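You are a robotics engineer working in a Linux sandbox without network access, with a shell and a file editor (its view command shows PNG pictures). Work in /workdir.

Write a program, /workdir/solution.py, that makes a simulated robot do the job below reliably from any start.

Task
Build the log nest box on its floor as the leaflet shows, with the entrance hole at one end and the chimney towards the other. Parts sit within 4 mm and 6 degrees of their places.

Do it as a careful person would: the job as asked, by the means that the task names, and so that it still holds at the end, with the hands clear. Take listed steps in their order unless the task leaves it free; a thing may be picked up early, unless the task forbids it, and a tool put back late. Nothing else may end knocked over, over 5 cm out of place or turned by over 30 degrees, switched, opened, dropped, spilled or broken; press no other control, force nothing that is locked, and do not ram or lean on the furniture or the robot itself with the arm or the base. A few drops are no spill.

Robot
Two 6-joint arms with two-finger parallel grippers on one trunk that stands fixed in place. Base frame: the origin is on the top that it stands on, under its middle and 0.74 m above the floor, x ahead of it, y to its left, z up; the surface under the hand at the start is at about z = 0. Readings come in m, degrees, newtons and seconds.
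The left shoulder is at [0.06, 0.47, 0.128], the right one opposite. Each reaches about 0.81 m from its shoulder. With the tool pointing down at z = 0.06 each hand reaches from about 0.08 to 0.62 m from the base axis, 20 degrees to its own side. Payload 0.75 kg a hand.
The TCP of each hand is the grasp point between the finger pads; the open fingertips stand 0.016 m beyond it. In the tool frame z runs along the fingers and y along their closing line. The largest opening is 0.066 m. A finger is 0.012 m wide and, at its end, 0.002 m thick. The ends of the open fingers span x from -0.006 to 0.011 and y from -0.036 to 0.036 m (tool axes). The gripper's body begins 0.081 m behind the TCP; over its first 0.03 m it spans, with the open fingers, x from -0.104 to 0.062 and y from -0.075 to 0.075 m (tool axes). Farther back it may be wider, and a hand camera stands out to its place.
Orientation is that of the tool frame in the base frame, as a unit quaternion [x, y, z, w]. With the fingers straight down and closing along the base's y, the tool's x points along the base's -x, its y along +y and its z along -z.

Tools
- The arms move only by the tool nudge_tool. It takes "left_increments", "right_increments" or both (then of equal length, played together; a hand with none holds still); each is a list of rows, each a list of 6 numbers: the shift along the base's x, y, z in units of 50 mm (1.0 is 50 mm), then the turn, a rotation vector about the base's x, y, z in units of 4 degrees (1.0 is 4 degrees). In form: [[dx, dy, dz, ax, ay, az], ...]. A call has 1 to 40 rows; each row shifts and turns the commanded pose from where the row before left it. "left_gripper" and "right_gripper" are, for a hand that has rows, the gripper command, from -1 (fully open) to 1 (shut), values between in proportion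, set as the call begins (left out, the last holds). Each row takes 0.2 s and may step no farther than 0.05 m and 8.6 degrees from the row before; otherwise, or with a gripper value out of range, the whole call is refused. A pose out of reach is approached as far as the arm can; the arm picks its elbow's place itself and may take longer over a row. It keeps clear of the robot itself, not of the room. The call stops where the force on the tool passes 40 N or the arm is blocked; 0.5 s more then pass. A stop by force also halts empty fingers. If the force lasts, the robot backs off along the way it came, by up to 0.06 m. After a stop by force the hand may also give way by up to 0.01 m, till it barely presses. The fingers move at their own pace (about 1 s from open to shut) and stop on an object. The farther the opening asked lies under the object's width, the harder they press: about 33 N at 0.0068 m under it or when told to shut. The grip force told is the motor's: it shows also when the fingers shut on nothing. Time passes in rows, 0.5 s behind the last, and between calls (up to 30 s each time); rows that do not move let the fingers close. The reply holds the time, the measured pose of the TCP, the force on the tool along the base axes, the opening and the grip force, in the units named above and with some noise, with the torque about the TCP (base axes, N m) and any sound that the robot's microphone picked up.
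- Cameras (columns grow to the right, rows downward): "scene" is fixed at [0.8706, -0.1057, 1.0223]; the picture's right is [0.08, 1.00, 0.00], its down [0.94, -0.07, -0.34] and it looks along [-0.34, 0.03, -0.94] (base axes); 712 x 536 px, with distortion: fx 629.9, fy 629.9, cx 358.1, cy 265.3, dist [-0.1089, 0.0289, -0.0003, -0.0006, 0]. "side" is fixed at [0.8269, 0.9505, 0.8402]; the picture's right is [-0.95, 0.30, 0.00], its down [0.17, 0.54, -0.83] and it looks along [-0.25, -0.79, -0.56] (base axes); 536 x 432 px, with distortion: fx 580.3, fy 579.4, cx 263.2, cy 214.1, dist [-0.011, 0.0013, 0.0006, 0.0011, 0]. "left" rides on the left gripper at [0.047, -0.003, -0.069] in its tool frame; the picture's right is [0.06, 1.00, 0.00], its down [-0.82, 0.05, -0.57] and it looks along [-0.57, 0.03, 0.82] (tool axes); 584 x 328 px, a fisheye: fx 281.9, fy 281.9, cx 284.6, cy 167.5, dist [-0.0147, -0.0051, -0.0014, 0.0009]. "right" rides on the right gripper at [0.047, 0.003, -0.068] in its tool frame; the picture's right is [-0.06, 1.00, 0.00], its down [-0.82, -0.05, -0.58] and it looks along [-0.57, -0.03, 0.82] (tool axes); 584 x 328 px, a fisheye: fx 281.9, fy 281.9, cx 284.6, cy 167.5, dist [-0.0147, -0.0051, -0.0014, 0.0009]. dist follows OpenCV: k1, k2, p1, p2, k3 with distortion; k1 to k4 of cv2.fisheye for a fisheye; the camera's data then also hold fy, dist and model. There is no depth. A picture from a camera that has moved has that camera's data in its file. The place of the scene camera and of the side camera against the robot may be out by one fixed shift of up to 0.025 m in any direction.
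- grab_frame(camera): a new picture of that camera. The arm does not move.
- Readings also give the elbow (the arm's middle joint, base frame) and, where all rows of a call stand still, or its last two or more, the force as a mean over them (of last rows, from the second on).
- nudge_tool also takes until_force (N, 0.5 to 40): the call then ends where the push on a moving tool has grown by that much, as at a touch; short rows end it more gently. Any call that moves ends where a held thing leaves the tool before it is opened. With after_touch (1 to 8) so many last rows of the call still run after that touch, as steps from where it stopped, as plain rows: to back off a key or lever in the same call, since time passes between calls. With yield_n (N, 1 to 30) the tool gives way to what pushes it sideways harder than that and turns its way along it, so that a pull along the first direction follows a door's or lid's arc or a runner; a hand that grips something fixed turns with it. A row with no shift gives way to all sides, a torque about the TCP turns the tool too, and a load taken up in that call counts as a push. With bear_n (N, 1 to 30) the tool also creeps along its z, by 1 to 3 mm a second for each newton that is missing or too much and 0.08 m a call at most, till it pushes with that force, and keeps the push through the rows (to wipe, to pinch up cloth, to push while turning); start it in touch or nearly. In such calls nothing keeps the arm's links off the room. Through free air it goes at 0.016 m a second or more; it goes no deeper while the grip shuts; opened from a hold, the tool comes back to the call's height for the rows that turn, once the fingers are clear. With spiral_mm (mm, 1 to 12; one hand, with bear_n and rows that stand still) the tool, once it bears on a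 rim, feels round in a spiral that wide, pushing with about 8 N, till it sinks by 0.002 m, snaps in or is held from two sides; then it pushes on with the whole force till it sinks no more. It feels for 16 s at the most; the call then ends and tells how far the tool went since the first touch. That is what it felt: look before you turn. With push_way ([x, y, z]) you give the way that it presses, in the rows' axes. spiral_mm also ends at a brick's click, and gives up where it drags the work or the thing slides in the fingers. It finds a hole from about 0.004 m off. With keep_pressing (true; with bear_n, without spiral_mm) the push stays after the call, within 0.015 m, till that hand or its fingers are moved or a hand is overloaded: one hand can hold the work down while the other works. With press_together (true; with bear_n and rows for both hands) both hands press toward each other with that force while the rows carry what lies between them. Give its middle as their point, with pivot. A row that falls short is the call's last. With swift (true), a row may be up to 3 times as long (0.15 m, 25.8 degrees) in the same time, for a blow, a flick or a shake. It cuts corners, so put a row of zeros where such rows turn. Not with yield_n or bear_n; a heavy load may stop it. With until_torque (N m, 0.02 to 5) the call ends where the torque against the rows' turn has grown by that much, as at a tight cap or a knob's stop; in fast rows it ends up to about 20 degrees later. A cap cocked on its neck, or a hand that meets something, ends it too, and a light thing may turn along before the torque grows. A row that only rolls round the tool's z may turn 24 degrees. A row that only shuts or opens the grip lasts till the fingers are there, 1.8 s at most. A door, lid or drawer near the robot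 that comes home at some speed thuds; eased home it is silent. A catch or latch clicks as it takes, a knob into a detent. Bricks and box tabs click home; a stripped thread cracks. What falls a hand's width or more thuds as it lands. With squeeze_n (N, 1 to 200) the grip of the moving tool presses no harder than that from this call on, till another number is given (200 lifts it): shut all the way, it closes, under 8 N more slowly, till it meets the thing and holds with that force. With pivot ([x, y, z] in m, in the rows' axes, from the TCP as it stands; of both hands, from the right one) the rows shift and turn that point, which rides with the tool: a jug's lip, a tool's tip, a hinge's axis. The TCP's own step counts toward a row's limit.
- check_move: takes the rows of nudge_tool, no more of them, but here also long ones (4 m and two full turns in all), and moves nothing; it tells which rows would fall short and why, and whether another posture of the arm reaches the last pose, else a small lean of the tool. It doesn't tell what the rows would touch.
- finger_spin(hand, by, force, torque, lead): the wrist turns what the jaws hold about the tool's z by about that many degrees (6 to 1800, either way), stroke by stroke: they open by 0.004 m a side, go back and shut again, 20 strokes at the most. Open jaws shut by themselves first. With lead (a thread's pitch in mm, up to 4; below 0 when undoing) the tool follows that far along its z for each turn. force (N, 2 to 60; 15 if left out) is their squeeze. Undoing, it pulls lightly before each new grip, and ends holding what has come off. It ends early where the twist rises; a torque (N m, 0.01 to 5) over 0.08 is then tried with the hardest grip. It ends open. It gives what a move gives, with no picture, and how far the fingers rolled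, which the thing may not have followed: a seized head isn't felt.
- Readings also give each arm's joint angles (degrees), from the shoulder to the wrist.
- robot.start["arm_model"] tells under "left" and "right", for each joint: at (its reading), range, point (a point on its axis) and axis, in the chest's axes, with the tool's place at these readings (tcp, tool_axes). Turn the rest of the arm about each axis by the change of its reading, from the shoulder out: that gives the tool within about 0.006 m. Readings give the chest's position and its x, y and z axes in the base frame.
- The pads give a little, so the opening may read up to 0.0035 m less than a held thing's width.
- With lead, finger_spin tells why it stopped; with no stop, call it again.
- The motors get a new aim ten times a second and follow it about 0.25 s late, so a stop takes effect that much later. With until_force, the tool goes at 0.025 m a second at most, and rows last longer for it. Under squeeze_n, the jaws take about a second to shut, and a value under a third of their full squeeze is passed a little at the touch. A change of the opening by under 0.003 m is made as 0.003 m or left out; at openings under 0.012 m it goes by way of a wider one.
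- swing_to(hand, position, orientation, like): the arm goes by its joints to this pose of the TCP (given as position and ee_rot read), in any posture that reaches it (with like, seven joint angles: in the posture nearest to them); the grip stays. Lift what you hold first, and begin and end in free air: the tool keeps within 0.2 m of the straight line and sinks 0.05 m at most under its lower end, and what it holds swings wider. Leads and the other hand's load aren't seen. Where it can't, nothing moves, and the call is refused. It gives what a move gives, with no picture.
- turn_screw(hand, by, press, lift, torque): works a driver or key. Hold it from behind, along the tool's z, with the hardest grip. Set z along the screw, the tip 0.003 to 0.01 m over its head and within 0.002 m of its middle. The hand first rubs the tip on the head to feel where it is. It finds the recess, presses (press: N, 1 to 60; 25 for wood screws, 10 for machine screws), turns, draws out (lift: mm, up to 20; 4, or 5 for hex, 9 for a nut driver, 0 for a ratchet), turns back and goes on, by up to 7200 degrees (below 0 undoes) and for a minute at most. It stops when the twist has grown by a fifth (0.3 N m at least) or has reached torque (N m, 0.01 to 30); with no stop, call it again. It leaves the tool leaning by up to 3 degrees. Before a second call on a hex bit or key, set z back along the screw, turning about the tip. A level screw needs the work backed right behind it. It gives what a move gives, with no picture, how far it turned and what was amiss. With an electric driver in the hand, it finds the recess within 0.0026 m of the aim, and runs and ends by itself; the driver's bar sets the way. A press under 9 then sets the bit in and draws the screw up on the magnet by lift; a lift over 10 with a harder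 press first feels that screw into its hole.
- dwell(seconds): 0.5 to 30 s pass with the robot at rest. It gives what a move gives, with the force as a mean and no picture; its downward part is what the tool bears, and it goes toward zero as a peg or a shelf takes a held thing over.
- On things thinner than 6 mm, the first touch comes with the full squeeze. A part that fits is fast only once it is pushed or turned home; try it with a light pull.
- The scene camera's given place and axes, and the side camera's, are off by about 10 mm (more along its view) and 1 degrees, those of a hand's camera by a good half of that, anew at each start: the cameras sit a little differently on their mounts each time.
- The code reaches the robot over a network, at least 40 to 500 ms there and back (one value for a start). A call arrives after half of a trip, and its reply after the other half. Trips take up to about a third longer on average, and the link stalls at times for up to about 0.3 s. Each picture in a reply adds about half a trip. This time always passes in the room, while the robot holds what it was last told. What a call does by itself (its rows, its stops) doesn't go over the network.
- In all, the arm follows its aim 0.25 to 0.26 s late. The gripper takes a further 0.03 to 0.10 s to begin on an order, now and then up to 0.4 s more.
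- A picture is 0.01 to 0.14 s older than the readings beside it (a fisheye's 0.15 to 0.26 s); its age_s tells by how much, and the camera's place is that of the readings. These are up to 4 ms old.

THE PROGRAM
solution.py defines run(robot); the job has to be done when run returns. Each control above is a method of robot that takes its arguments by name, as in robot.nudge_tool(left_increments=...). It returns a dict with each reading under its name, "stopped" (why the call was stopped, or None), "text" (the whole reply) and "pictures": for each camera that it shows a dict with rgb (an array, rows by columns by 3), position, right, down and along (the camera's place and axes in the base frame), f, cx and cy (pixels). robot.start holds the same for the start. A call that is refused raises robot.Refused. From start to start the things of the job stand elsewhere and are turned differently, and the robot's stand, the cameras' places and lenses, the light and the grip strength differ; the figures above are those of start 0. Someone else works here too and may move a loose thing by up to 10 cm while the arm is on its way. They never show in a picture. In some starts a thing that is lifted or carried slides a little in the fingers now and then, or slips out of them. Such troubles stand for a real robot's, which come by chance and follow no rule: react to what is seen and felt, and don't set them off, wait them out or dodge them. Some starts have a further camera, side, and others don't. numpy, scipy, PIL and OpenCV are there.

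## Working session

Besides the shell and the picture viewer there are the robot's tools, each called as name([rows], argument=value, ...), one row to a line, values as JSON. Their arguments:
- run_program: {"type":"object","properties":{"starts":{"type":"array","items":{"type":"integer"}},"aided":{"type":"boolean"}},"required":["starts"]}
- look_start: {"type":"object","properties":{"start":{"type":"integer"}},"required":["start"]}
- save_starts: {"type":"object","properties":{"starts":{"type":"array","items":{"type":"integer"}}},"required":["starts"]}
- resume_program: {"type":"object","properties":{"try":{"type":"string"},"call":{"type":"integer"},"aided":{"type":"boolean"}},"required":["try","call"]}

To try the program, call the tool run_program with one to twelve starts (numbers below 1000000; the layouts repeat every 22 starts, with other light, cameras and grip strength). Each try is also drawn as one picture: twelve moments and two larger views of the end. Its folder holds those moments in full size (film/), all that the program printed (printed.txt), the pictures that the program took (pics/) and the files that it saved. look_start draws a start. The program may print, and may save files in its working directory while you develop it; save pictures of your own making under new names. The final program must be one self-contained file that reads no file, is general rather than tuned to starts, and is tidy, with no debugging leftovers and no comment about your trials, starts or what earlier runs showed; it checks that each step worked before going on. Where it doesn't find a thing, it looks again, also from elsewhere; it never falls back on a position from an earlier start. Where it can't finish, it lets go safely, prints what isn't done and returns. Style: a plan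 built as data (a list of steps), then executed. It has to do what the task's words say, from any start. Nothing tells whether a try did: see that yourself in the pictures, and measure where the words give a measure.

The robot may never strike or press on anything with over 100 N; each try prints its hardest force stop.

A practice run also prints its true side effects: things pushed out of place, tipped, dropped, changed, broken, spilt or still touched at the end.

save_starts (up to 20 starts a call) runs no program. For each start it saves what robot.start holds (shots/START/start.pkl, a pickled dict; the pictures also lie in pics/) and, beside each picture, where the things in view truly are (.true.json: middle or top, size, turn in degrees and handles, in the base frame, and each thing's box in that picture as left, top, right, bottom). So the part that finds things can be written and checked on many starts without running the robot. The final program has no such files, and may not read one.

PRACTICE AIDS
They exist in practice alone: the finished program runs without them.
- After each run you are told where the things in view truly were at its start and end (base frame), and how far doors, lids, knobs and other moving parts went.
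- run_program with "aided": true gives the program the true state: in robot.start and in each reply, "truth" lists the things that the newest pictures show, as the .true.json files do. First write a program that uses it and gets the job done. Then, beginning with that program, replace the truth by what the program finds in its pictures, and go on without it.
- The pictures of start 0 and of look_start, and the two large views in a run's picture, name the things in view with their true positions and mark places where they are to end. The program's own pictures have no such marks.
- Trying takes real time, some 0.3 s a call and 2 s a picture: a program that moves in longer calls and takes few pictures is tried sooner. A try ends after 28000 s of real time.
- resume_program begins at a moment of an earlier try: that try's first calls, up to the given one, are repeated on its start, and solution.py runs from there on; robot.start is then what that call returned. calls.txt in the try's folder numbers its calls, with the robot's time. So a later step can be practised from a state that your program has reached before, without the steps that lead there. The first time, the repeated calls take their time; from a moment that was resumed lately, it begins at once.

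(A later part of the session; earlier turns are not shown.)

```bash
cd /workdir; cat src/a_geometry.py src/b_shapes.py
```

```text
import collections
import copy
import itertools
from dataclasses import dataclass, replace

import cv2
import numpy as np
from scipy.linalg import block_diag, eigh
from scipy.spatial import ConvexHull
from scipy.spatial.transform import Rotation

MM = 0.001
DEG = np.pi / 180


# ---------------------------------------------------------------- rigid poses (4 x 4 matrices)

def pose(position=(0, 0, 0), rotation=None):
    T = np.eye(4)
    T[:3, 3] = position
    if rotation is not None:
        T[:3, :3] = rotation
    return T


def turn(axis, degrees):
    """The pose that turns about the x, y or z axis."""
    i, j = {"x": (1, 2), "y": (2, 0), "z": (0, 1)}[axis]
    c, s = np.cos(degrees * DEG), np.sin(degrees * DEG)
    T = np.eye(4)
    T[i, i], T[i, j], T[j, i], T[j, j] = c, -s, s, c
    return T


def shift(x=0.0, y=0.0, z=0.0):
    return pose((x, y, z))


def inverse(T):
    return pose(-T[:3, :3].T @ T[:3, 3], T[:3, :3].T)


def apply(T, points):
    return points @ T[:3, :3].T + T[:3, 3]


def unit(v):
    return v / np.maximum(np.linalg.norm(v, axis=-1, keepdims=True), 1e-12)


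def moved(T, step):
    """T after a shift and a turn about its own origin, both given in the base axes."""
    return pose(T[:3, 3] + step[:3], cv2.Rodrigues(np.array(step[3:], float))[0] @ T[:3, :3])


def gap(T, origin):
    """The step for which moved(origin, step) is T."""
    rotation = Rotation.from_matrix(T[:3, :3] @ origin[:3, :3].T).as_rotvec()
    return np.concatenate([T[:3, 3] - origin[:3, 3], rotation])


def distance(T, other):
    """Metres and degrees between two poses."""
    step = gap(T, other)
    return np.linalg.norm(step[:3]), np.linalg.norm(step[3:]) / DEG


def heading(T):
    return np.arctan2(T[1, 0], T[0, 0]) / DEG


def cross_matrix(v):
    return np.array([[0, -v[2], v[1]], [v[2], 0, -v[0]], [-v[1], v[0], 0]])


def spread(mm, degrees, axes=np.eye(3)):
    """The covariance of a pose with these standard deviations along and about the axes."""
    scale = block_diag(axes, axes) * np.concatenate([np.ones(3) * mm * MM, np.ones(3) * degrees * DEG])
    return scale @ scale.T


def carried(lever):
    """Turns a small step of a body about one point into its step about the point that lies a lever away."""
    A = np.eye(6)
    A[:3, 3:] = -cross_matrix(lever)
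    return A


def motions(centre, steps):
    """A stack of poses, one for each step about the centre."""
    stack = np.tile(np.eye(4), (len(steps), 1, 1))
    stack[:, :3, :3] = Rotation.from_rotvec(steps[:, 3:]).as_matrix()
    stack[:, :3, 3] = centre - stack[:, :3, :3] @ centre + steps[:, :3]
    return stack


# ---------------------------------------------------------------- what the things look like (mm)

RED, WHITE, PLANK, BOARD, PINE, SLATE, STONE, BLACK, FINGER, ANY, HIDDEN = range(11)

# For each colour: log(R/G) and log(B/G), their spreads, and the range of G.
TINTS = np.array([
    (0.76, -0.11, 0.16, 0.10, 15, 130), (0.04, -0.04, 0.06, 0.06, 120, 400),
    (0.16, -0.165, 0.04, 0.06, 80, 190), (0.24, -0.19, 0.05, 0.06, 35, 120),
    (0.18, -0.32, 0.07, 0.07, 130, 400), (0.02, 0.02, 0.05, 0.05, 25, 110),
    (0.08, -0.07, 0.045, 0.05, 100, 200), (0.12, -0.12, 0.15, 0.15, 0, 60),
    (0.03, -0.03, 0.10, 0.10, 12, 100), (0, 0, 9, 9, 0, 400), (0, 0, 9, 9, 0, 400)])
BOARD_RGB = np.array([104.0, 81.0, 66.3])


def block(x0, x1, y0, y1, z0, z1):
    return np.array(list(itertools.product((x0, x1), (y0, y1), (z0, z1))), float)


def prism(outline, axis, *stations):
    """An outline, drawn in the two other axes, repeated at the stations along one axis."""
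    return np.array([np.insert(np.array(corner, float), axis, at) for corner in outline for at in stations])


def octagon(half_width, half_height, chamfer):
    corners = (half_width, half_height - chamfer), (half_width - chamfer, half_height)
    return [(a * i, b * j) for a, b in corners for i in (-1, 1) for j in (-1, 1)]


def circle(u, v, radius):
    return [(u + radius * np.cos(a), v + radius * np.sin(a)) for a in np.arange(16) * np.pi / 8]


def mirrored(pieces, axis):
    return [(colour, corners * np.where(np.arange(3) == axis, -1, 1)) for colour, corners in pieces]


def paired(pieces, axis):
    return pieces + mirrored(pieces, axis)


class Shape:
    """A rigid body of coloured convex pieces, with points along its edges and over its skin."""

    def __init__(self, pieces):
        planes, samples, skin = [], [], []
        for _, corners in pieces:
            hull = ConvexHull(corners * MM)
            faces = hull.equations
            planes.append(faces[np.unique(np.round(faces * (1, 1, 1, 100), 4) + 0.0, axis=0, return_index=True)[1]])
            for face, (triangle, neighbours) in enumerate(zip(hull.points[hull.simplices], hull.neighbors)):
                skin.append(self.cover(*triangle))
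                for k, other in enumerate(neighbours):
                    if other > face and faces[face, :3] @ faces[other, :3] < 0.999:
                        samples.append(self.trace(*np.delete(triangle, k, 0), faces[face, :3], faces[other, :3]))
        most = max(map(len, planes))
        self.planes = np.array([np.vstack([p] + [p[:1]] * (most - len(p))) for p in planes])
        axes = np.vstack([np.eye(3), -np.eye(3)])
        self.bounds = np.hstack([self.planes, [np.column_stack([axes, -(corners * MM @ axes.T).max(0)]) for _, corners in pieces]])
        self.colours = np.array([colour for colour, _ in pieces])
        self.points, self.tangents, self.front, self.back, rest = np.hsplit(np.vstack(samples), 5)
        self.count, self.inset = rest[:, 0].astype(int), rest[:, 1]
        skin = np.vstack([corners * MM for _, corners in pieces] + skin)
        self.low, self.high = skin.min(0), skin.max(0)
        cell = np.median(self.high - self.low) / 8 + 2 * MM
        self.skin = skin[np.unique(np.round(skin / cell), axis=0, return_index=True)[1]]
        self.corners = block(*np.column_stack([self.low, self.high]).ravel())

    @staticmethod
    def trace(a, b, front, back):
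        length = np.linalg.norm(b - a)
        count = np.arange(max(1, int(length / MM)))
        share = (count + 0.5) / len(count)
        same = np.tile(np.concatenate([unit(b - a), front, back]), (len(count), 1))
        return np.column_stack([a + share[:, None] * (b - a), same, count + 1, np.minimum(share, 1 - share) * length, share])

    @staticmethod
    def cover(a, b, c):
        steps = np.linspace(0, 1, min(40, 2 + int(max(np.linalg.norm(b - a), np.linalg.norm(c - a)) / (4 * MM))))
        u, v = (w.ravel() for w in np.meshgrid(steps, steps))
        return (a + u[:, None] * (b - a) + v[:, None] * (c - a))[u + v < 1.001]

    def cast(self, origin, rays):
        """The rays that come near the body, how far each goes to hit it, and the colour there."""
        with np.errstate(divide="ignore", invalid="ignore"):
            a, b = (self.low - origin) / rays, (self.high - origin) / rays
            near = np.flatnonzero(np.maximum(np.minimum(a, b).max(1), 0) <= np.maximum(a, b).min(1))
            slope = (rays[near] @ self.planes[..., :3].reshape(-1, 3).T).reshape(len(near), *self.planes.shape[:2])
            way = -(self.planes[..., :3] @ origin + self.planes[..., 3]) / slope
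        enter, leave = np.where(slope <= 0, way, -np.inf).max(2), np.where(slope > 0, way, np.inf).min(2)
        enter = np.where((enter < leave) & (enter > 0), enter, np.inf)
        return near, enter.min(1), self.colours[enter.argmin(1)]

    def clearance(self, points, most):
        """How near the points come to the body (below zero: inside it)."""
        points = points[((points > self.low - most) & (points < self.high + most)).all(1)]
        beyond = points @ self.bounds[..., :3].reshape(-1, 3).T + self.bounds[..., 3].ravel()
        return beyond.reshape(len(points), *self.bounds.shape[:2]).max(2).min(initial=most)


def make_shapes():
    section, end = octagon(10.8, 10.7, 2.9), octagon(10.1, 10.0, 2.5)
    log = [(RED, np.vstack([prism(section, 0, -43, 43), prism(end, 0, -44, 44)]))] + paired([
        (RED, block(43, 68, -10.8, 10.8, -6.3, 6.3)),
        (WHITE, np.vstack([prism(section, 0, 68, 82.3), prism(end, 0, 83)]))], 0)
    sills = paired([(colour, corners + (0, 56, 18)) for colour, corners in log], 1)
    gable = [(RED, block(-44, 44, -10.8, 10.8, 0, 5.5)), (RED, block(-9.2, 9.2, -10.8, 10.8, 5.5, 59.5))] + paired([
        (RED, prism([(9.2, 5.5), (83, 5.5), (83, 23.7), (9.2, 76.6)], 1, -10.8, 10.8)),
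        (WHITE, block(68, 83, -10.8, 10.8, 0, 5.5))], 0)
    ring = [(WHITE, prism(circle(0, 33.4, 19.7), 1, -11.2, 11.2)), (ANY, prism(circle(0, 33.4, 13.5), 1, -11.3, 11.3))]
    finger = [(FINGER, np.array([(8.2, 0, 16), (-2.4, 0, 16), (18.3, 6, -52), (20.7, 32.7, -52), (-27, 6.8, -52), (-27, 24, -52)])),
              (HIDDEN, prism(circle(15, -51, 12.5), 1, 10, 28)), (HIDDEN, block(-24, 19, 8, 28, -80, -50))]
    return {kind: Shape(pieces) for kind, pieces in {
        "board": [(BOARD, block(-169, 169, -439, 439, 0, 12))],
        "leaflet": [(WHITE, prism([(-2, 3), (-167, 240), (-168, 239), (-3, 2.5)], 1, -215, 215)),
                    (HIDDEN, prism([(-16, 0), (-167, 215), (-190, 0)], 1, -195, 195))],
        "floor": [(PLANK, block(-93.4, 93.4, -93.4, 93.4, 0, 17.6))] + sills,
        "log": log,
        "plain gable": gable,
        "entrance gable": gable + ring,
        "ridge pole": [(PINE, block(-69, 69, -7.6, 7.6, -7.6, 7.6))] + paired([(PINE, block(69, 77.3, -11.3, 11.3, -7.6, 7.6))], 0),
        "roof": [(WHITE, block(-90, 90, -14, 14, 69.8, 93.3)), (PINE, block(35.1, 45.3, -5.1, 5.1, 93.3, 112.1))] + paired([
            (SLATE, prism([(0, 66.8), (90.4, 0), (94.5, 5.5), (4.1, 72.3)], 0, -89.8, 89.8))], 1),
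        "chimney": [(STONE, block(-12.7, 12.7, -12.7, 12.7, -18.3, 18.3)), (BLACK, block(-5.2, 5.2, -5.2, 5.2, -18.4, 18.4))],
        "finger": finger,
        "other finger": mirrored(finger, 1),
        "palm": [(HIDDEN, corners) for corners in (
            block(-26, 26, -77, 77, -105, -71), block(42, 64, -12, 12, -92, -72),
            block(-106, -58, -23, 23, -140, -92), prism(circle(0, 0, 36), 2, -235, -105))],
        "table": [(ANY, block(-200, 900, -1000, 1000, -50, 0))],
        "base": [(HIDDEN, prism(circle(0, 0, 105), 2, -128, -100)), (HIDDEN, prism(circle(0, 0, 75), 2, -100, 30))],
        "upper arm": [(HIDDEN, np.vstack([block(-22, 22, -25, 25, -20, 0), block(-80, 22, -25, 25, 285, 325)])),
                      (HIDDEN, block(-50, 25, -48, 48, 270, 330))],
        "forearm": [(HIDDEN, block(-22, 22, -28, 28, 0, 320)), (HIDDEN, block(-30, 30, -40, 40, 160, 320))],
    }.items()}


SHAPES = make_shapes()


@dataclass(eq=False)
class Thing:
    kind: str
    T: np.ndarray
    doubt: np.ndarray = None

    @property
    def shape(self):
        return SHAPES[self.kind]

    @property
    def middle(self):
        return apply(self.T, (self.shape.low + self.shape.high) / 2)


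# The turns that leave a part looking the same.
HALF_TURNS = [np.eye(4), turn("z", 180)]
TWINS = {"roof": [np.eye(4)], "chimney": [turn("z", 90 * k) @ turn("x", flip) for k in range(4) for flip in (0, 180)]}


def twins(kind, T):
    return [T @ twin for twin in TWINS.get(kind, HALF_TURNS)]


def nearest_twin(thing, T):
    """Of the poses in which a thing looks the same as it does now, the one nearest to T."""
    return min(twins(thing.kind, thing.T), key=lambda twin: distance(twin, T)[1])


def gripper(T, width):
    return [Thing("finger", T @ shift(y=width / 2)), Thing("other finger", T @ shift(y=-width / 2)), Thing("palm", T)]


def cast(things, origin, rays):
    """Depth, colour and number of the thing that each ray meets first. The table has the number -1."""
    with np.errstate(divide="ignore"):
        depth = np.where(rays[:, 2] < 0, -origin[2] / rays[:, 2], np.inf)
    colour, owner = np.full(len(rays), ANY), np.full(len(rays), -1)
    for number, thing in enumerate(things):
        R = thing.T[:3, :3]
        near, way, tint = thing.shape.cast((origin - thing.T[:3, 3]) @ R, rays @ R)
        first = way < depth[near]
        depth[near[first]], colour[near[first]], owner[near[first]] = way[first], tint[first], number
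    return depth, colour, owner


def clearance(these, those, most=40 * MM):
    """How near these things come to those, up to the most that matters. Below zero they overlap."""
    boxes = [[apply(thing.T, thing.shape.corners) for thing in group] for group in (these, those)]
    for (a, box), (b, other) in itertools.product(zip(these, boxes[0]), zip(those, boxes[1])):
        if most > 0 and (box.max(0) + most > other.min(0)).all() and (other.max(0) + most > box.min(0)).all():
            T = inverse(b.T) @ a.T
            most = b.shape.clearance(apply(T, a.shape.skin), most)
            most = a.shape.clearance(apply(inverse(T), b.shape.skin), most)
    return most
```

```bash
cd /workdir; cat src/c_views.py src/d_finding.py
```

```text
# ---------------------------------------------------------------- pictures, and fitting poses to them

def likeness(rgb, colour, shade=1.0):
    """From 0 to 1: how well pixels suit a colour, which may lie in shade with that share of the light."""
    red, green, blue = np.moveaxis(np.log(rgb + 4), -1, 0)
    a, b, spread_a, spread_b, dark, light = np.moveaxis(TINTS[colour], -1, 0)
    lit, shaded = (np.maximum(0, np.maximum(np.log(dark * share + 4) - green, green - np.log(light + 4))) / 0.15 for share in (1, shade))
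    misfit = ((red - green - a) / spread_a) ** 2 + ((blue - green - b) / spread_b) ** 2 + np.minimum(lit ** 2, 2 + shaded ** 2)
    return (1 / (1 + misfit / 6) ** 2).astype(np.float32)


def developed(rgb, balance):
    """The balanced picture, with burnt-out reds and greens raised as far as the blue beside them suggests."""
    red, green, blue = np.moveaxis(rgb * balance, -1, 0)
    burnt, warmth = np.clip((rgb - 220.0) / 20, 0, 1), np.maximum(1, (green + 1) / (blue + 1))
    green = green * warmth ** (0.35 * burnt[..., 1])
    return np.float32(np.dstack([red + burnt[..., 0] * np.maximum(0, green * warmth ** 0.6 - red), green, blue]))


def sample(image, pixels):
    where = pixels.reshape(pixels.shape[0], -1, 2).astype(np.float32)
    values = cv2.remap(image, where, None, cv2.INTER_LINEAR, borderMode=cv2.BORDER_REPLICATE)
    return values.reshape(pixels.shape[:-1] + image.shape[2:])


def camera_pose(picture):
    axes = np.column_stack([picture["right"], picture["down"], picture["along"]])
    return pose(picture["position"], Rotation.from_matrix(axes).as_matrix())


class Outline:
    """Points where a picture should show a border between two colours."""

    def __init__(self, **columns):
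        self.__dict__.update(columns)

    def keep(self, chosen):
        return Outline(**{name: column[chosen] for name, column in self.__dict__.items()})


class View:
    """A picture with its lens, the camera's pose in the room, and the robot's parts that are in the way."""

    def __init__(self, picture, balance=1.0):
        self.image = developed(picture["rgb"], balance)
        self.size = np.array(self.image.shape[1::-1])
        self.focal = np.array([picture["f"], picture.get("fy", picture["f"])])
        self.centre = np.array([picture["cx"], picture["cy"]])
        self.fisheye = picture.get("model") == "fisheye"
        self.lens = np.array(picture.get("dist", np.zeros(5)), float)
        self.T = camera_pose(picture)
        self.riding, self.screens, self.maps = [], [], {}
        self.subjects, self.weight = None, 1.0

    def map(self, colour, blur=1.2):
        if (colour, blur) not in self.maps:
            self.maps[colour, blur] = cv2.GaussianBlur(likeness(self.image, colour), (0, 0), blur)
        return self.maps[colour, blur]

    def project(self, local):
        x, y, z = np.moveaxis(local, -1, 0)
        k = self.lens
        if self.fisheye:
            radius = np.maximum(np.hypot(x, y), 1e-9)
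            angle = np.arctan2(radius, z)
            scale = angle * np.polyval([*k[3::-1], 1], angle ** 2) / radius
            return np.stack([x * scale, y * scale], -1) * self.focal + self.centre
        x, y = x / np.maximum(z, MM), y / np.maximum(z, MM)
        r2 = np.minimum(x * x + y * y, 1.0)
        scale = 1 + r2 * (k[0] + r2 * (k[1] + r2 * k[4]))
        flat = [x * scale + 2 * k[2] * x * y + k[3] * (r2 + 2 * x * x), y * scale + k[2] * (r2 + 2 * y * y) + 2 * k[3] * x * y]
        return np.stack(flat, -1) * self.focal + self.centre

    def pixels(self, points):
        return self.project(apply(inverse(self.T), points))

    def holds(self, pixels):
        inside = ((pixels > 3) & (pixels < self.size - 4)).all(-1)
        return inside & (np.linalg.norm(pixels - self.centre, axis=-1) < 275) if self.fisheye else inside

    def rays(self, pixels):
        matrix = np.array([[self.focal[0], 0, self.centre[0]], [0, self.focal[1], self.centre[1]], [0, 0, 1]])
        undistort = cv2.fisheye.undistortPoints if self.fisheye else cv2.undistortPoints
        flat = undistort(np.array(pixels, float).reshape(-1, 1, 2), matrix, self.lens).reshape(-1, 2)
        return unit(np.column_stack([flat, np.ones(len(flat))])) @ self.T[:3, :3].T

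    def cast(self, things, rays):
        in_the_way = self.screens + [Thing(thing.kind, self.T @ thing.T) for thing in self.riding]
        return cast(things + in_the_way, self.T[:3, 3], rays)

    def render(self, things, low, high, stride):
        """A grid of pixels, and the depth, the colour and the number of the thing that each should show."""
        pixels = np.stack(np.meshgrid(*map(np.arange, low, high, (stride, stride))), -1)
        depth, colour, owner = (column.reshape(pixels.shape[:2]) for column in self.cast(things, self.rays(pixels)))
        return pixels, depth, np.where(self.holds(pixels), colour, HIDDEN), owner

    def outline(self, things, spacing=5, subjects=None, blind=(FINGER, HIDDEN)):
        eye, pixel = self.T[:3, 3], 1 / self.focal[0]
        parts = []
        for thing in subjects or self.subjects or things:
            shape, number = thing.shape, things.index(thing)
            towards = apply(inverse(thing.T), eye) - shape.points
            size = np.linalg.norm(towards, axis=1) * pixel
            stride = np.maximum(1, np.round(spacing * size / MM)).astype(int)
            k = np.flatnonzero(((shape.count + stride // 2) % stride == 0) & (shape.inset > 1.2 * size))
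            k = k[((towards[k] * shape.front[k]).sum(1) > 0) | ((towards[k] * shape.back[k]).sum(1) > 0)]
            parts.append((apply(thing.T, shape.points[k]), shape.tangents[k] @ thing.T[:3, :3].T, np.full(len(k), number)))
        point, tangent, owner = map(np.concatenate, zip(*parts))
        ray = unit(point - eye)
        line = Outline(point=point, tangent=tangent, owner=owner, ray=ray, depth=np.linalg.norm(point - eye, axis=1),
                       pixel=self.pixels(point), side=unit(np.cross(ray, tangent)) * pixel)
        line = line.keep(self.holds(line.pixel) & (ray @ self.T[:3, 2] > 0.3))

        def beside(step):
            found = self.cast(things, np.vstack([line.ray - step * line.side, line.ray + step * line.side]))
            return [column.reshape(2, -1) for column in found]

        depth, (line.before, line.after), owner = beside(0.02)
        in_shadow = (owner[0] != owner[1]) & (depth.max(0) < line.depth + 1.2 * MM)
        line = line.keep((depth.min(0) > line.depth - 0.7 * MM) & (line.before != line.after) & ~in_shadow
                         & ~np.isin(line.before, blind) & ~np.isin(line.after, blind))
        _, (before, after), _ = beside(2.5)
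        line = line.keep((before == line.before) & (after == line.after))
        along = unit(self.pixels(line.point + 1e-5 * line.tangent) - line.pixel)
        normal = along[:, ::-1] * (-1, 1)
        stretch = ((self.pixels(line.point + 0.01 * line.side * line.depth[:, None]) - line.pixel) * normal).sum(1) / 0.01
        line.normal = normal * np.sign(stretch)[:, None]
        line.pull = line.side * (np.abs(stretch) / line.depth / pixel ** 2)[:, None]
        return line

    def measure(self, line, reach):
        """How many pixels beside each point its border truly lies, and how far to trust that."""
        if not len(line.pixel):
            return np.zeros(0), np.zeros(0)
        steps = np.arange(-reach - 3, reach + 4)
        across = line.pixel[:, None] + steps[:, None] * line.normal[:, None]
        along = line.normal[:, None, ::-1] * (1, -1)
        profile = sum(sample(self.image, across + k * along) for k in (-1, 0, 1)) / 3
        before, after = (profile[:, :-6] + profile[:, 1:-5]) / 2, (profile[:, 5:-1] + profile[:, 6:]) / 2
        suits = 1.0
        for rgb, own, other in (before, line.before[:, None], line.after[:, None]), (after, line.after[:, None], line.before[:, None]):
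            suits = suits * np.where(own == ANY, 1 - 0.9 * likeness(rgb, other), likeness(rgb, own, 0.3))
        change = unit(after - before)
        slope = profile[:, 2:] - profile[:, :-2]
        early, here, late = ((slope[:, k:k + 2 * reach + 1] * change).sum(2) for k in (1, 2, 3))
        score = np.sqrt(suits) * np.minimum(here / 40, 1) * ((here >= early) & (here > late) & (suits > 0.02))
        score = score * np.exp(-0.5 * (steps[3:-3] / (reach + 1)) ** 2)
        row, best = np.arange(len(score)), score.argmax(1)
        window = (profile[row[:, None], best[:, None] + np.arange(7)] * change[row, best][:, None]).sum(2)
        rise = np.maximum(np.diff(window, axis=1), 0) ** 2
        offset = best - reach + rise @ (np.arange(6) - 2.5) / (rise.sum(1) + 1e-6)
        return offset, self.weight * np.minimum(1, 2.5 * score[row, best]) * (score[row, best] > 0.06)


@dataclass
class Tie:
    """What is known beforehand: the item's pose is near offset, taken from the base's pose if there is a base."""
    item: object
    offset: np.ndarray
    doubt: np.ndarray
    base: object = None

    def rows(self, columns):
        J = np.zeros((6, 6 * len(columns)))
        J[:, columns[self.item]] = np.eye(6)
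        expected = self.offset if self.base is None else self.base.T @ self.offset
        if self.base in columns:
            J[:, columns[self.base]] = -np.eye(6)
            J[:3, columns[self.base]][:, 3:] = cross_matrix(expected[:3, 3] - self.base.T[:3, 3])
        scale = np.linalg.inv(np.linalg.cholesky(self.doubt))
        return scale @ J, scale @ gap(expected, self.item.T)


class Support:
    """How well a fit is borne out: by what share of the outline, in all and for the worst way of sliding."""

    def __init__(self, normals, found, doubt):
        self.expected, self.found, self.doubt = len(found), found.sum(), doubt
        self.share = self.found / (self.expected + 2)
        self.weakest = eigh(*(part.T @ part + 3 * np.eye(3) for part in (normals[found], normals)), eigvals_only=True)[0]
        self.good = self.found >= 8 and self.share > 0.4 and self.weakest > 0.3
        self.poor = self.expected >= 15 and (self.share < 0.33 or self.weakest < 0.22)


def edge_rows(view, things, line, columns):
    """How the outline moves in the picture when the camera or a thing moves."""
    J = np.zeros((len(line.pixel), 6 * len(columns)))
    for item, own, sign in [(view, slice(None), -1)] + [(thing, line.owner == n, 1) for n, thing in enumerate(things)]:
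        if item in columns:
            J[own, columns[item]] = sign * np.hstack([line.pull[own], np.cross(line.point[own] - item.T[:3, 3], line.pull[own])])
    return J


def solve(J, offset, trust, prior, wanted, reach):
    """The step that suits most of the measured offsets, its covariance, and which offsets it suits."""
    step = np.zeros(J.shape[1])
    for tolerance in reach, reach / 2, max(reach / 4, 0.5), max(reach / 4, 0.5):
        weighted = J.T * (trust / (1 + ((offset - J @ step) / tolerance) ** 2))
        doubt = np.linalg.inv(weighted @ J + prior.T @ prior)
        step = doubt @ (weighted @ offset + prior.T @ wanted)
    return step, doubt, (trust > 0) & (np.abs(offset - J @ step) < 1.2)


def fit(views, things, ties, reaches, subjects=None):
    """Moves the tied cameras and things until their outlines lie on the borders in the pictures."""
    columns = {tie.item: slice(6 * n, 6 * n + 6) for n, tie in enumerate(ties)}
    for reach in reaches:
        lines = [view.outline(things, 5 if reach < 6 else 8, subjects) for view in views]
        offset, trust = map(np.concatenate, zip(*(view.measure(line, reach) for view, line in zip(views, lines))))
        J = np.vstack([edge_rows(view, things, line, columns) for view, line in zip(views, lines)])
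        prior, wanted = map(np.concatenate, zip(*(tie.rows(columns) for tie in ties)))
        step, doubt, found = solve(J, offset, trust, prior, wanted, reach)
        for item, column in columns.items():
            item.T = moved(item.T, step[column])
    owner = np.concatenate([line.owner for line in lines])
    source = np.repeat(np.arange(len(views)), [len(line.owner) for line in lines])
    normals = unit(np.vstack([line.pull for line in lines]))
    return {item: Support(normals[numbers == n], found[numbers == n], doubt[columns[item], columns[item]])
            for group, numbers in ((things, owner), (views, source)) for n, item in enumerate(group) if item in columns}


def best_motion(views, lines, colours, stack, blur):
    """The motion of the outlines after which the colours suit their own sides best and the opposite ones least."""
    score = np.zeros(len(stack))
    for view, line in zip(views, lines):
        line = line.keep(np.isin(line.before, colours) | np.isin(line.after, colours))
        line = line.keep(slice(None, None, 1 + len(line.pixel) // 150))
        pixels = view.pixels(line.point @ stack[:, :3, :3].transpose(0, 2, 1) + stack[:, None, :3, 3])
        for colour in colours:
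            inward = (1 + blur) * line.normal * (1.0 * (line.after == colour) - (line.before == colour))[:, None]
            own = inward.any(1)
            if own.any():
                inside, outside = (sample(view.map(colour, blur), pixels[:, own] + k * inward[own]) for k in (1, -1))
                score += (inside - outside).sum(1)
    return stack[score.argmax()]


def search(views, things, item, doubt, count, riders=()):
    """Tries poses that the doubt allows for a camera, or a thing with its riders, ever nearer to the best one so far."""
    random = np.random.default_rng(0)
    for scale, blur, number in (1.3, 3, count), (0.45, 2, count // 4), (0.15, 1.2, count // 4):
        steps = random.normal(size=(number, 6)) @ np.linalg.cholesky(doubt).T * scale
        steps[0] = 0
        stack = motions(item.T[:3, 3], steps)
        if item in views:
            item.T = inverse(best_motion([item], [item.outline(things, 9)], [RED, PINE, SLATE], stack, blur)) @ item.T
        else:
            colours = [colour for colour in set(item.shape.colours) if colour < ANY]
            motion = best_motion(views, [view.outline(things, 5, [item, *riders]) for view in views], colours, stack, blur)
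            for thing in item, *riders:
                thing.T = motion @ thing.T


def find_mount(shots, mount):
    """The camera's pose on its hand, from the fingers' outlines in pictures with known openings."""
    hand, views = shift(z=1), [view for view, _ in shots]

    def outlines(camera):
        for view, width in shots:
            view.T = camera
            yield view.outline(gripper(hand, width), 8, blind=(HIDDEN,))

    shifts = np.array(list(itertools.product(*[np.arange(-16, 17, 2) * MM] * 3, [0], [0], [0])))
    camera = inverse(best_motion(views, list(outlines(hand @ mount)), [FINGER], motions(np.zeros(3), shifts), 2)) @ hand @ mount
    prior = np.linalg.inv(np.linalg.cholesky(spread(8, 0.7)))
    for reach in 6, 4, 3, 2, 2:
        lines = list(outlines(camera))
        offset, trust = map(np.concatenate, zip(*(view.measure(line, reach) for view, line in zip(views, lines))))
        J = np.vstack([edge_rows(view, [], line, {view: slice(6)}) for view, line in zip(views, lines)])
        camera = moved(camera, solve(J, offset, trust, prior, prior @ gap(hand @ mount, camera), reach)[0])
    return inverse(hand) @ camera


# ---------------------------------------------------------------- finding things in a picture

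BOARD_TOP = 12 * MM
FEET = {"log": 0.8 * MM, "ridge pole": 0.4 * MM}
CELL = 3 * MM
AREA = np.stack(np.meshgrid(np.arange(0.06, 0.86, CELL), np.arange(-0.8, 0.8, CELL), indexing="ij"), -1)

# The ways in which each kind of thing can lie.
UPRIGHT, TIPPED = np.eye(4), turn("x", 90)
RESTS = {kind: [UPRIGHT] for kind in ("board", "leaflet", "floor", "roof")}
RESTS.update({kind: [UPRIGHT, TIPPED] for kind in ("log", "plain gable", "entrance gable", "ridge pole", "chimney")})
ROLLS = {"log": [UPRIGHT, TIPPED], "ridge pole": [UPRIGHT, TIPPED], "chimney": [UPRIGHT, TIPPED, turn("y", 90)]}
FIXTURES = "board", "leaflet", "floor"


def white_balance(rgb):
    """The gains that give the board, seen round the red parts, its usual colour."""
    rgb = cv2.blur(rgb.astype(np.float32), (3, 3))
    red = cv2.morphologyEx(np.uint8(rgb[..., 0] > 1.75 * rgb[..., 1] + 8), cv2.MORPH_OPEN, np.ones((4, 4)))
    away = cv2.distanceTransform(1 - red, cv2.DIST_L2, 3)
    around = rgb[(away > 6) & (away < 16)]
    around = around[(around[:, 0] > 1.08 * around[:, 1]) & (around[:, 0] < 1.6 * around[:, 1])]
    return BOARD_RGB / np.median(around, axis=0) if len(around) > 200 else np.ones(3)


def levelled(T):
    """The pose after the least turn that sets one of its axes upright."""
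    axis = T[:3, np.abs(T[2, :3]).argmax()]
    hinge = np.cross(axis, (0, 0, np.sign(axis[2])))
    return moved(T, [0, 0, 0, *unit(hinge) * np.arcsin(np.linalg.norm(hinge))])


def lay(thing, board):
    """Lowers a thing on to the board or the table. Tells whether it is sure to lie level there."""
    corners = apply(thing.T, thing.shape.corners)
    on_board = np.zeros(9, bool)
    if board is not None and thing.kind != "board":
        local = apply(inverse(board.T), np.vstack([corners, thing.middle]))
        on_board = (np.abs(local[:, :2]) < board.shape.high[:2]).all(1)
    thing.T = shift(z=BOARD_TOP * on_board[-1] + FEET.get(thing.kind, 0) - corners[:, 2].min()) @ thing.T
    level = on_board.all() or not on_board.any() or thing.kind in ("floor", "leaflet")
    thing.doubt = spread((10, 10, 0.3), (0.15, 0.15, 5)) if level else spread((10, 10, 3), (2, 2, 5))
    return level


def probes(kind, rest):
    """Groups of points on a lying thing that show one colour, and groups beside it that lack its main colour."""
    thing = Thing(kind, rest)
    corners = apply(rest, thing.shape.corners)
    low, high = corners.min(0), corners.max(0)
    xs, ys = (np.linspace(a + 4 * MM, b - 4 * MM, int(np.clip((b - a) / (6 * MM), 3, 25)) | 1) for a, b in zip(low[:2], high[:2]))
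    eye = np.array([0, 0, 100.0])
    rays = unit(np.array([(x, y, 0) for x in xs for y in ys]) - eye)
    depth, colours, owner = cast([thing], eye, rays)
    points = (eye + rays * depth[:, None] + (0, 0, BOARD_TOP * (kind not in ("board", "leaflet")) - low[2]))[owner == 0]
    colours = colours[owner == 0]
    groups = [(colour, True, points[(colours == colour) & ((points[:, 0] > 0) == half)])
              for colour in set(colours) if colour < ANY for half in (False, True)]
    for outward in np.vstack([np.eye(3)[:2], -np.eye(3)[:2]]):
        rim = points[points @ outward > (points @ outward).max() - MM]
        groups.append((np.bincount(colours[colours < ANY]).argmax(), False, rim + outward * (12 * MM + (high - low).max() / 60)))
    most = 18 if (high - low).max() < 0.3 else 90
    return [(colour, shows, np.random.default_rng(0).permutation(group)[:most if shows else most // 3])
            for colour, shows, group in groups if len(group)]


def sightings(view, known, kind, rest, board):
    """Poses at which the colours that the known things leave unexplained suit this kind of thing, best first."""
    *_, colour, owner = view.render(known, (0, 0), view.size, 2)
    taken = cv2.resize(np.float32((owner >= 0) & (colour != BOARD) | np.isin(colour, (FINGER, HIDDEN))), tuple(view.size))
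    groups, margin, maps = probes(kind, rest), int(0.55 / CELL), {}

    def seen_from_above(colour, level):
        if (colour, level) not in maps:
            pixels = view.pixels(np.dstack([AREA, np.full(AREA.shape[:2], level * 6 * MM)]))
            free = (1 - sample(taken, pixels)) * view.holds(pixels)
            maps[colour, level] = np.pad(free * sample(view.map(colour), pixels) + (1 - free) * 0.2, margin, constant_values=0.2)
        return maps[colour, level]

    score, yaw = np.zeros((2, *AREA.shape[:2]), np.float32)
    for degrees in range(-30, 31, 3) if kind == "leaflet" else range(-180, 180, 5):
        product = 1.0
        for colour, shows, points in groups:
            cells = np.round(apply(turn("z", degrees), points) / (CELL, CELL, 6 * MM)).astype(int) + (margin, margin, 0)
            mean = sum(seen_from_above(colour, k)[i:i + len(score), j:j + score.shape[1]] for i, j, k in cells) / len(cells)
            product *= mean if shows else 1 - 0.7 * mean
        yaw[product > score] = degrees
        score = np.maximum(score, product)
    score **= 1 / (len(groups) - 4)
    if board is not None:
        outside = (np.abs((AREA - board.T[:2, 3]) @ board.T[:2, :2]) - board.shape.high[:2]).max(2)
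        score *= np.clip(1.2 - outside / 0.3, 0, 1)
    while score.max() > 0.15:
        i, j = np.unravel_index(score.argmax(), score.shape)
        yield shift(*AREA[i, j]) @ turn("z", yaw[i, j]) @ rest
        score[max(i - 6, 0):i + 7, max(j - 6, 0):j + 7] = 0


def suitability(rgb, colours):
    return np.where(colours == ANY, 0.35, likeness(rgb, colours, 0.3))


def preference(views, known, thing, rival=None):
    """From -1 to 1: how much better the pictures suit a thing than a rival, or nothing, where the two would look different."""
    values = [np.zeros(20)]
    for view in views:
        box = view.pixels(np.vstack([apply(each.T, each.shape.corners) for each in (thing, rival) if each]))
        low, high = np.maximum(box.min(0), 0), np.minimum(box.max(0), view.size)
        if (high - low > 2).all():
            stride = max(1.5, np.sqrt(np.prod(high - low) / 4000))
            (pixels, _, own, _), (_, _, other, _) = (view.render(known + [each] * bool(each), low, high, stride) for each in (thing, rival))
            differ = (own != other) & (own != HIDDEN) & (other != HIDDEN)
            rgb = sample(view.image, pixels)[differ]
            values.append(suitability(rgb, own[differ]) - suitability(rgb, other[differ]))
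    return np.concatenate(values).mean()


def patches(shape):
    """Points spread over a body's skin, the way that each faces, and its colour."""
    size = shape.high - shape.low
    counts = np.maximum(2, np.round(size / np.sqrt(size @ np.roll(size, 1) / 110))).astype(int)
    grid = [low + extent * (np.arange(count) + 0.5) / count for low, extent, count in zip(shape.low, size, counts)]
    found = []
    for normal in np.vstack([np.eye(3), -np.eye(3)]):
        rays = unit(np.array(list(itertools.product(*([0] if n else line for n, line in zip(normal, grid))))) - 100 * normal)
        near, way, colour = shape.cast(100 * normal, rays)
        found += [(100 * normal + ray * far, normal, tint) for ray, far, tint in zip(rays[near], way, colour) if far < np.inf and tint < ANY]
    return map(np.array, zip(*found))


def novelty(view, known, colours):
    """On a coarse grid: how much better each pixel suits these colours than the known things, and how far off those are."""
    pixels, depth, expected, _ = view.render(known, (0, 0), view.size, 2)
    rgb, open_to_view = sample(view.image, pixels), (expected != HIDDEN) & (expected != FINGER)
    gains = np.zeros((ANY, *depth.shape), np.float32)
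    for colour in colours:
        gains[colour] = cv2.GaussianBlur((likeness(rgb, colour, 0.3) - suitability(rgb, expected)) * open_to_view, (0, 0), 0.8)
    return gains, np.minimum(depth, 9)


def blots(view, gain, depth, size):
    """Points in the room behind the blots of a gain that are no wider than that size."""
    _, labels, boxes, _ = cv2.connectedComponentsWithStats(np.uint8(cv2.erode(gain, np.ones((2, 2))) > 0.3))
    rows, columns = np.nonzero((labels > 0) & (boxes[labels, 2:4].max(2) * 2 * depth / view.focal[0] < 1.5 * size))
    if not len(rows):
        return []
    return list(view.T[:3, 3] + view.rays(2 * np.column_stack([columns, rows])) * (depth[rows, columns, None] - 25 * MM))


def relief(things):
    """The height of what lies in each cell of the area."""
    eye = np.array([0.4, 0, 100])
    rays = unit(np.insert(AREA, 2, 0, 2).reshape(-1, 3) - eye)
    return (eye[2] + rays[:, 2] * cast(things, eye, rays)[0]).reshape(AREA.shape[:2])


def tumble(views, known, kind, near, reach):
    """The pose in which a fallen thing, resting on whatever lies there, best explains what the known things don't."""
    shape, random = SHAPES[kind], np.random.default_rng(0)
    points, normals, colours = patches(shape)
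    maps, main = [novelty(view, known, set(colours)) for view in views], np.bincount(colours).argmax()
    seeds = [seed for view, (gains, depth) in zip(views, maps) for seed in blots(view, gains[main], depth, np.linalg.norm(shape.high - shape.low))
             if (np.abs(seed - near)[:2] < reach).all()]
    if not seeds:
        return None
    ground, centre = relief(known), points.mean(0)

    def ranking(R, at):
        """Drops the poses on to the relief, and ranks them by the colours seen and by how firmly they rest."""
        levers, facing = (np.float32(vectors @ R.transpose(0, 2, 1)) for vectors in (points - centre, normals))
        i, j = np.clip((levers[..., :2] + at[:, None, :2] - AREA[0, 0]) / CELL + 0.5, 0, np.array(ground.shape) - 1).astype(int).T
        gaps = levers[..., 2] - ground[i.T, j.T]
        at[:, 2] = -gaps.min(1)
        wobble = np.max([np.where(sign * levers[..., k] > 0, gaps, 1).min(1) for k in (0, 1) for sign in (1, -1)], axis=0) + at[:, 2]
        score, skin = -wobble / (70 * MM), levers + np.float32(at[:, None])
        for view, (gains, depth) in zip(views, maps):
            towards = np.float32(view.T[:3, 3]) - skin
            far = np.linalg.norm(towards, axis=2)
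            u, v = np.clip(view.pixels(skin) / 2 + 0.5, 0, np.array(depth.shape[::-1]) - 1).astype(int).T
            shown = np.maximum(0, (facing * towards).sum(2) / far) * (far < depth[v.T, u.T] + 8 * MM)
            score += (shown * gains[colours, v.T, u.T]).sum(1) * 4 / (len(points) * len(views))
        return np.argsort(-score)

    count = 10000
    tilts = Rotation.from_rotvec(random.normal(size=(count, 3)) * random.choice([0, 10, 25, 45], (count, 1)) * DEG)
    yaws = Rotation.from_rotvec(random.uniform(-np.pi, np.pi, (count, 1)) * (0, 0, 1))
    R = (yaws * tilts).as_matrix() @ random.choice(RESTS[kind], count)[:, :3, :3]
    at = random.choice(seeds, count) - (R @ (random.choice(points[colours == main], count) - centre)[..., None])[..., 0]
    for scale in 14, 10, 7, 4, 2:
        best = np.repeat(ranking(R, at)[:60], 40)
        steps = random.normal(size=(len(best), 6)) * scale * np.repeat([MM, DEG], 3) * random.uniform(size=(len(best), 1))
        R, at = Rotation.from_rotvec(steps[:, 3:]).as_matrix() @ R[best], at[best] + steps[:, :3]
    best = ranking(R, at)[0]
    return Thing(kind, pose(at[best] - R[best] @ centre, R[best]), spread(5, 5))


def refine(views, known, thing, board):
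    """Fits a thing that lies roughly so to the pictures. Tells what share of its outline they bear out."""
    lay(thing, board)
    degrees = 0.7 / np.linalg.norm(thing.shape.high - thing.shape.low)
    search(views, known + [thing], thing, spread((6, 6, 0.01), (0.01, 0.01, degrees)), 1200)
    lay(thing, board)
    return fit(views, known + [thing], [Tie(thing, thing.T, thing.doubt)], (3, 2, 2), [thing])[thing].share


def fallen(views, known, kind, board, near, reach):
    """The ways in which a fallen thing may lie, each with the share of its outline that the pictures bear out."""
    rough = tumble(views, known, kind, near, reach)
    for roll in ROLLS.get(kind, [UPRIGHT]) + [turn("x", 45), turn("x", -45)] * (kind in ROLLS) if rough else []:
        thing, flat = replace(rough, T=rough.T @ roll), Thing(kind, levelled(rough.T @ roll))
        if lay(flat, board) and abs(flat.middle[2] - thing.middle[2]) < 4 * MM and distance(flat.T, thing.T)[1] < 6:
            yield refine(views[-1:], known, flat, board), flat
        else:
            yield 0.85 * fit(views, known + [thing], [Tie(thing, thing.T, spread(3, 4))], (5, 3, 2, 2), [thing])[thing].share, thing


def likeliest(views, known, tried, count=1, least=0.35):
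    """Up to count of the tried things that outline and colours bear out best, and that overlap no others."""
    tried = [(share, preference(views, known, thing), thing) for share, thing in tried if share > least]
    found = []
    for _, colouring, thing in sorted(tried, key=lambda entry: -entry[0] * entry[1]):
        core = apply(thing.T, 0.7 * thing.shape.skin) + 0.3 * thing.middle - 0.3 * thing.T[:3, 3]
        depth = min((other.shape.clearance(apply(inverse(other.T), core), MM) for other in known + found if other.kind != "board"), default=0)
        if len(found) < count and (depth > -2 * MM or thing.kind == "roof") and colouring > (0 if thing.kind in FIXTURES else 0.2):
            thing.T = thing.T @ turn("x", 180 * (thing.kind in ROLLS and thing.T[2, 2] < 0))
            found.append(thing)
    return found


def find(view, known, kind, count, board, any_way_up=True, least=0.35):
    """Up to count things of a kind that the picture shows besides the known ones."""
    tried = list(fallen([view], known, kind, board, board.middle, (0.32, 0.62))) if any_way_up and board and kind not in FIXTURES else []
    for rest in RESTS[kind][:1 + any_way_up]:
        own = []
        for T in sightings(view, known, kind, rest, board):
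            if len(own) == count + 4:
                break
            if all(np.linalg.norm((other.T - T)[:2, 3]) > 30 * MM for share, other in own if share > 0.5):
                thing = Thing(kind, T)
                own.append((refine([view], known, thing, board), thing))
        tried += own
    return likeliest([view], known, tried, count, least)
```

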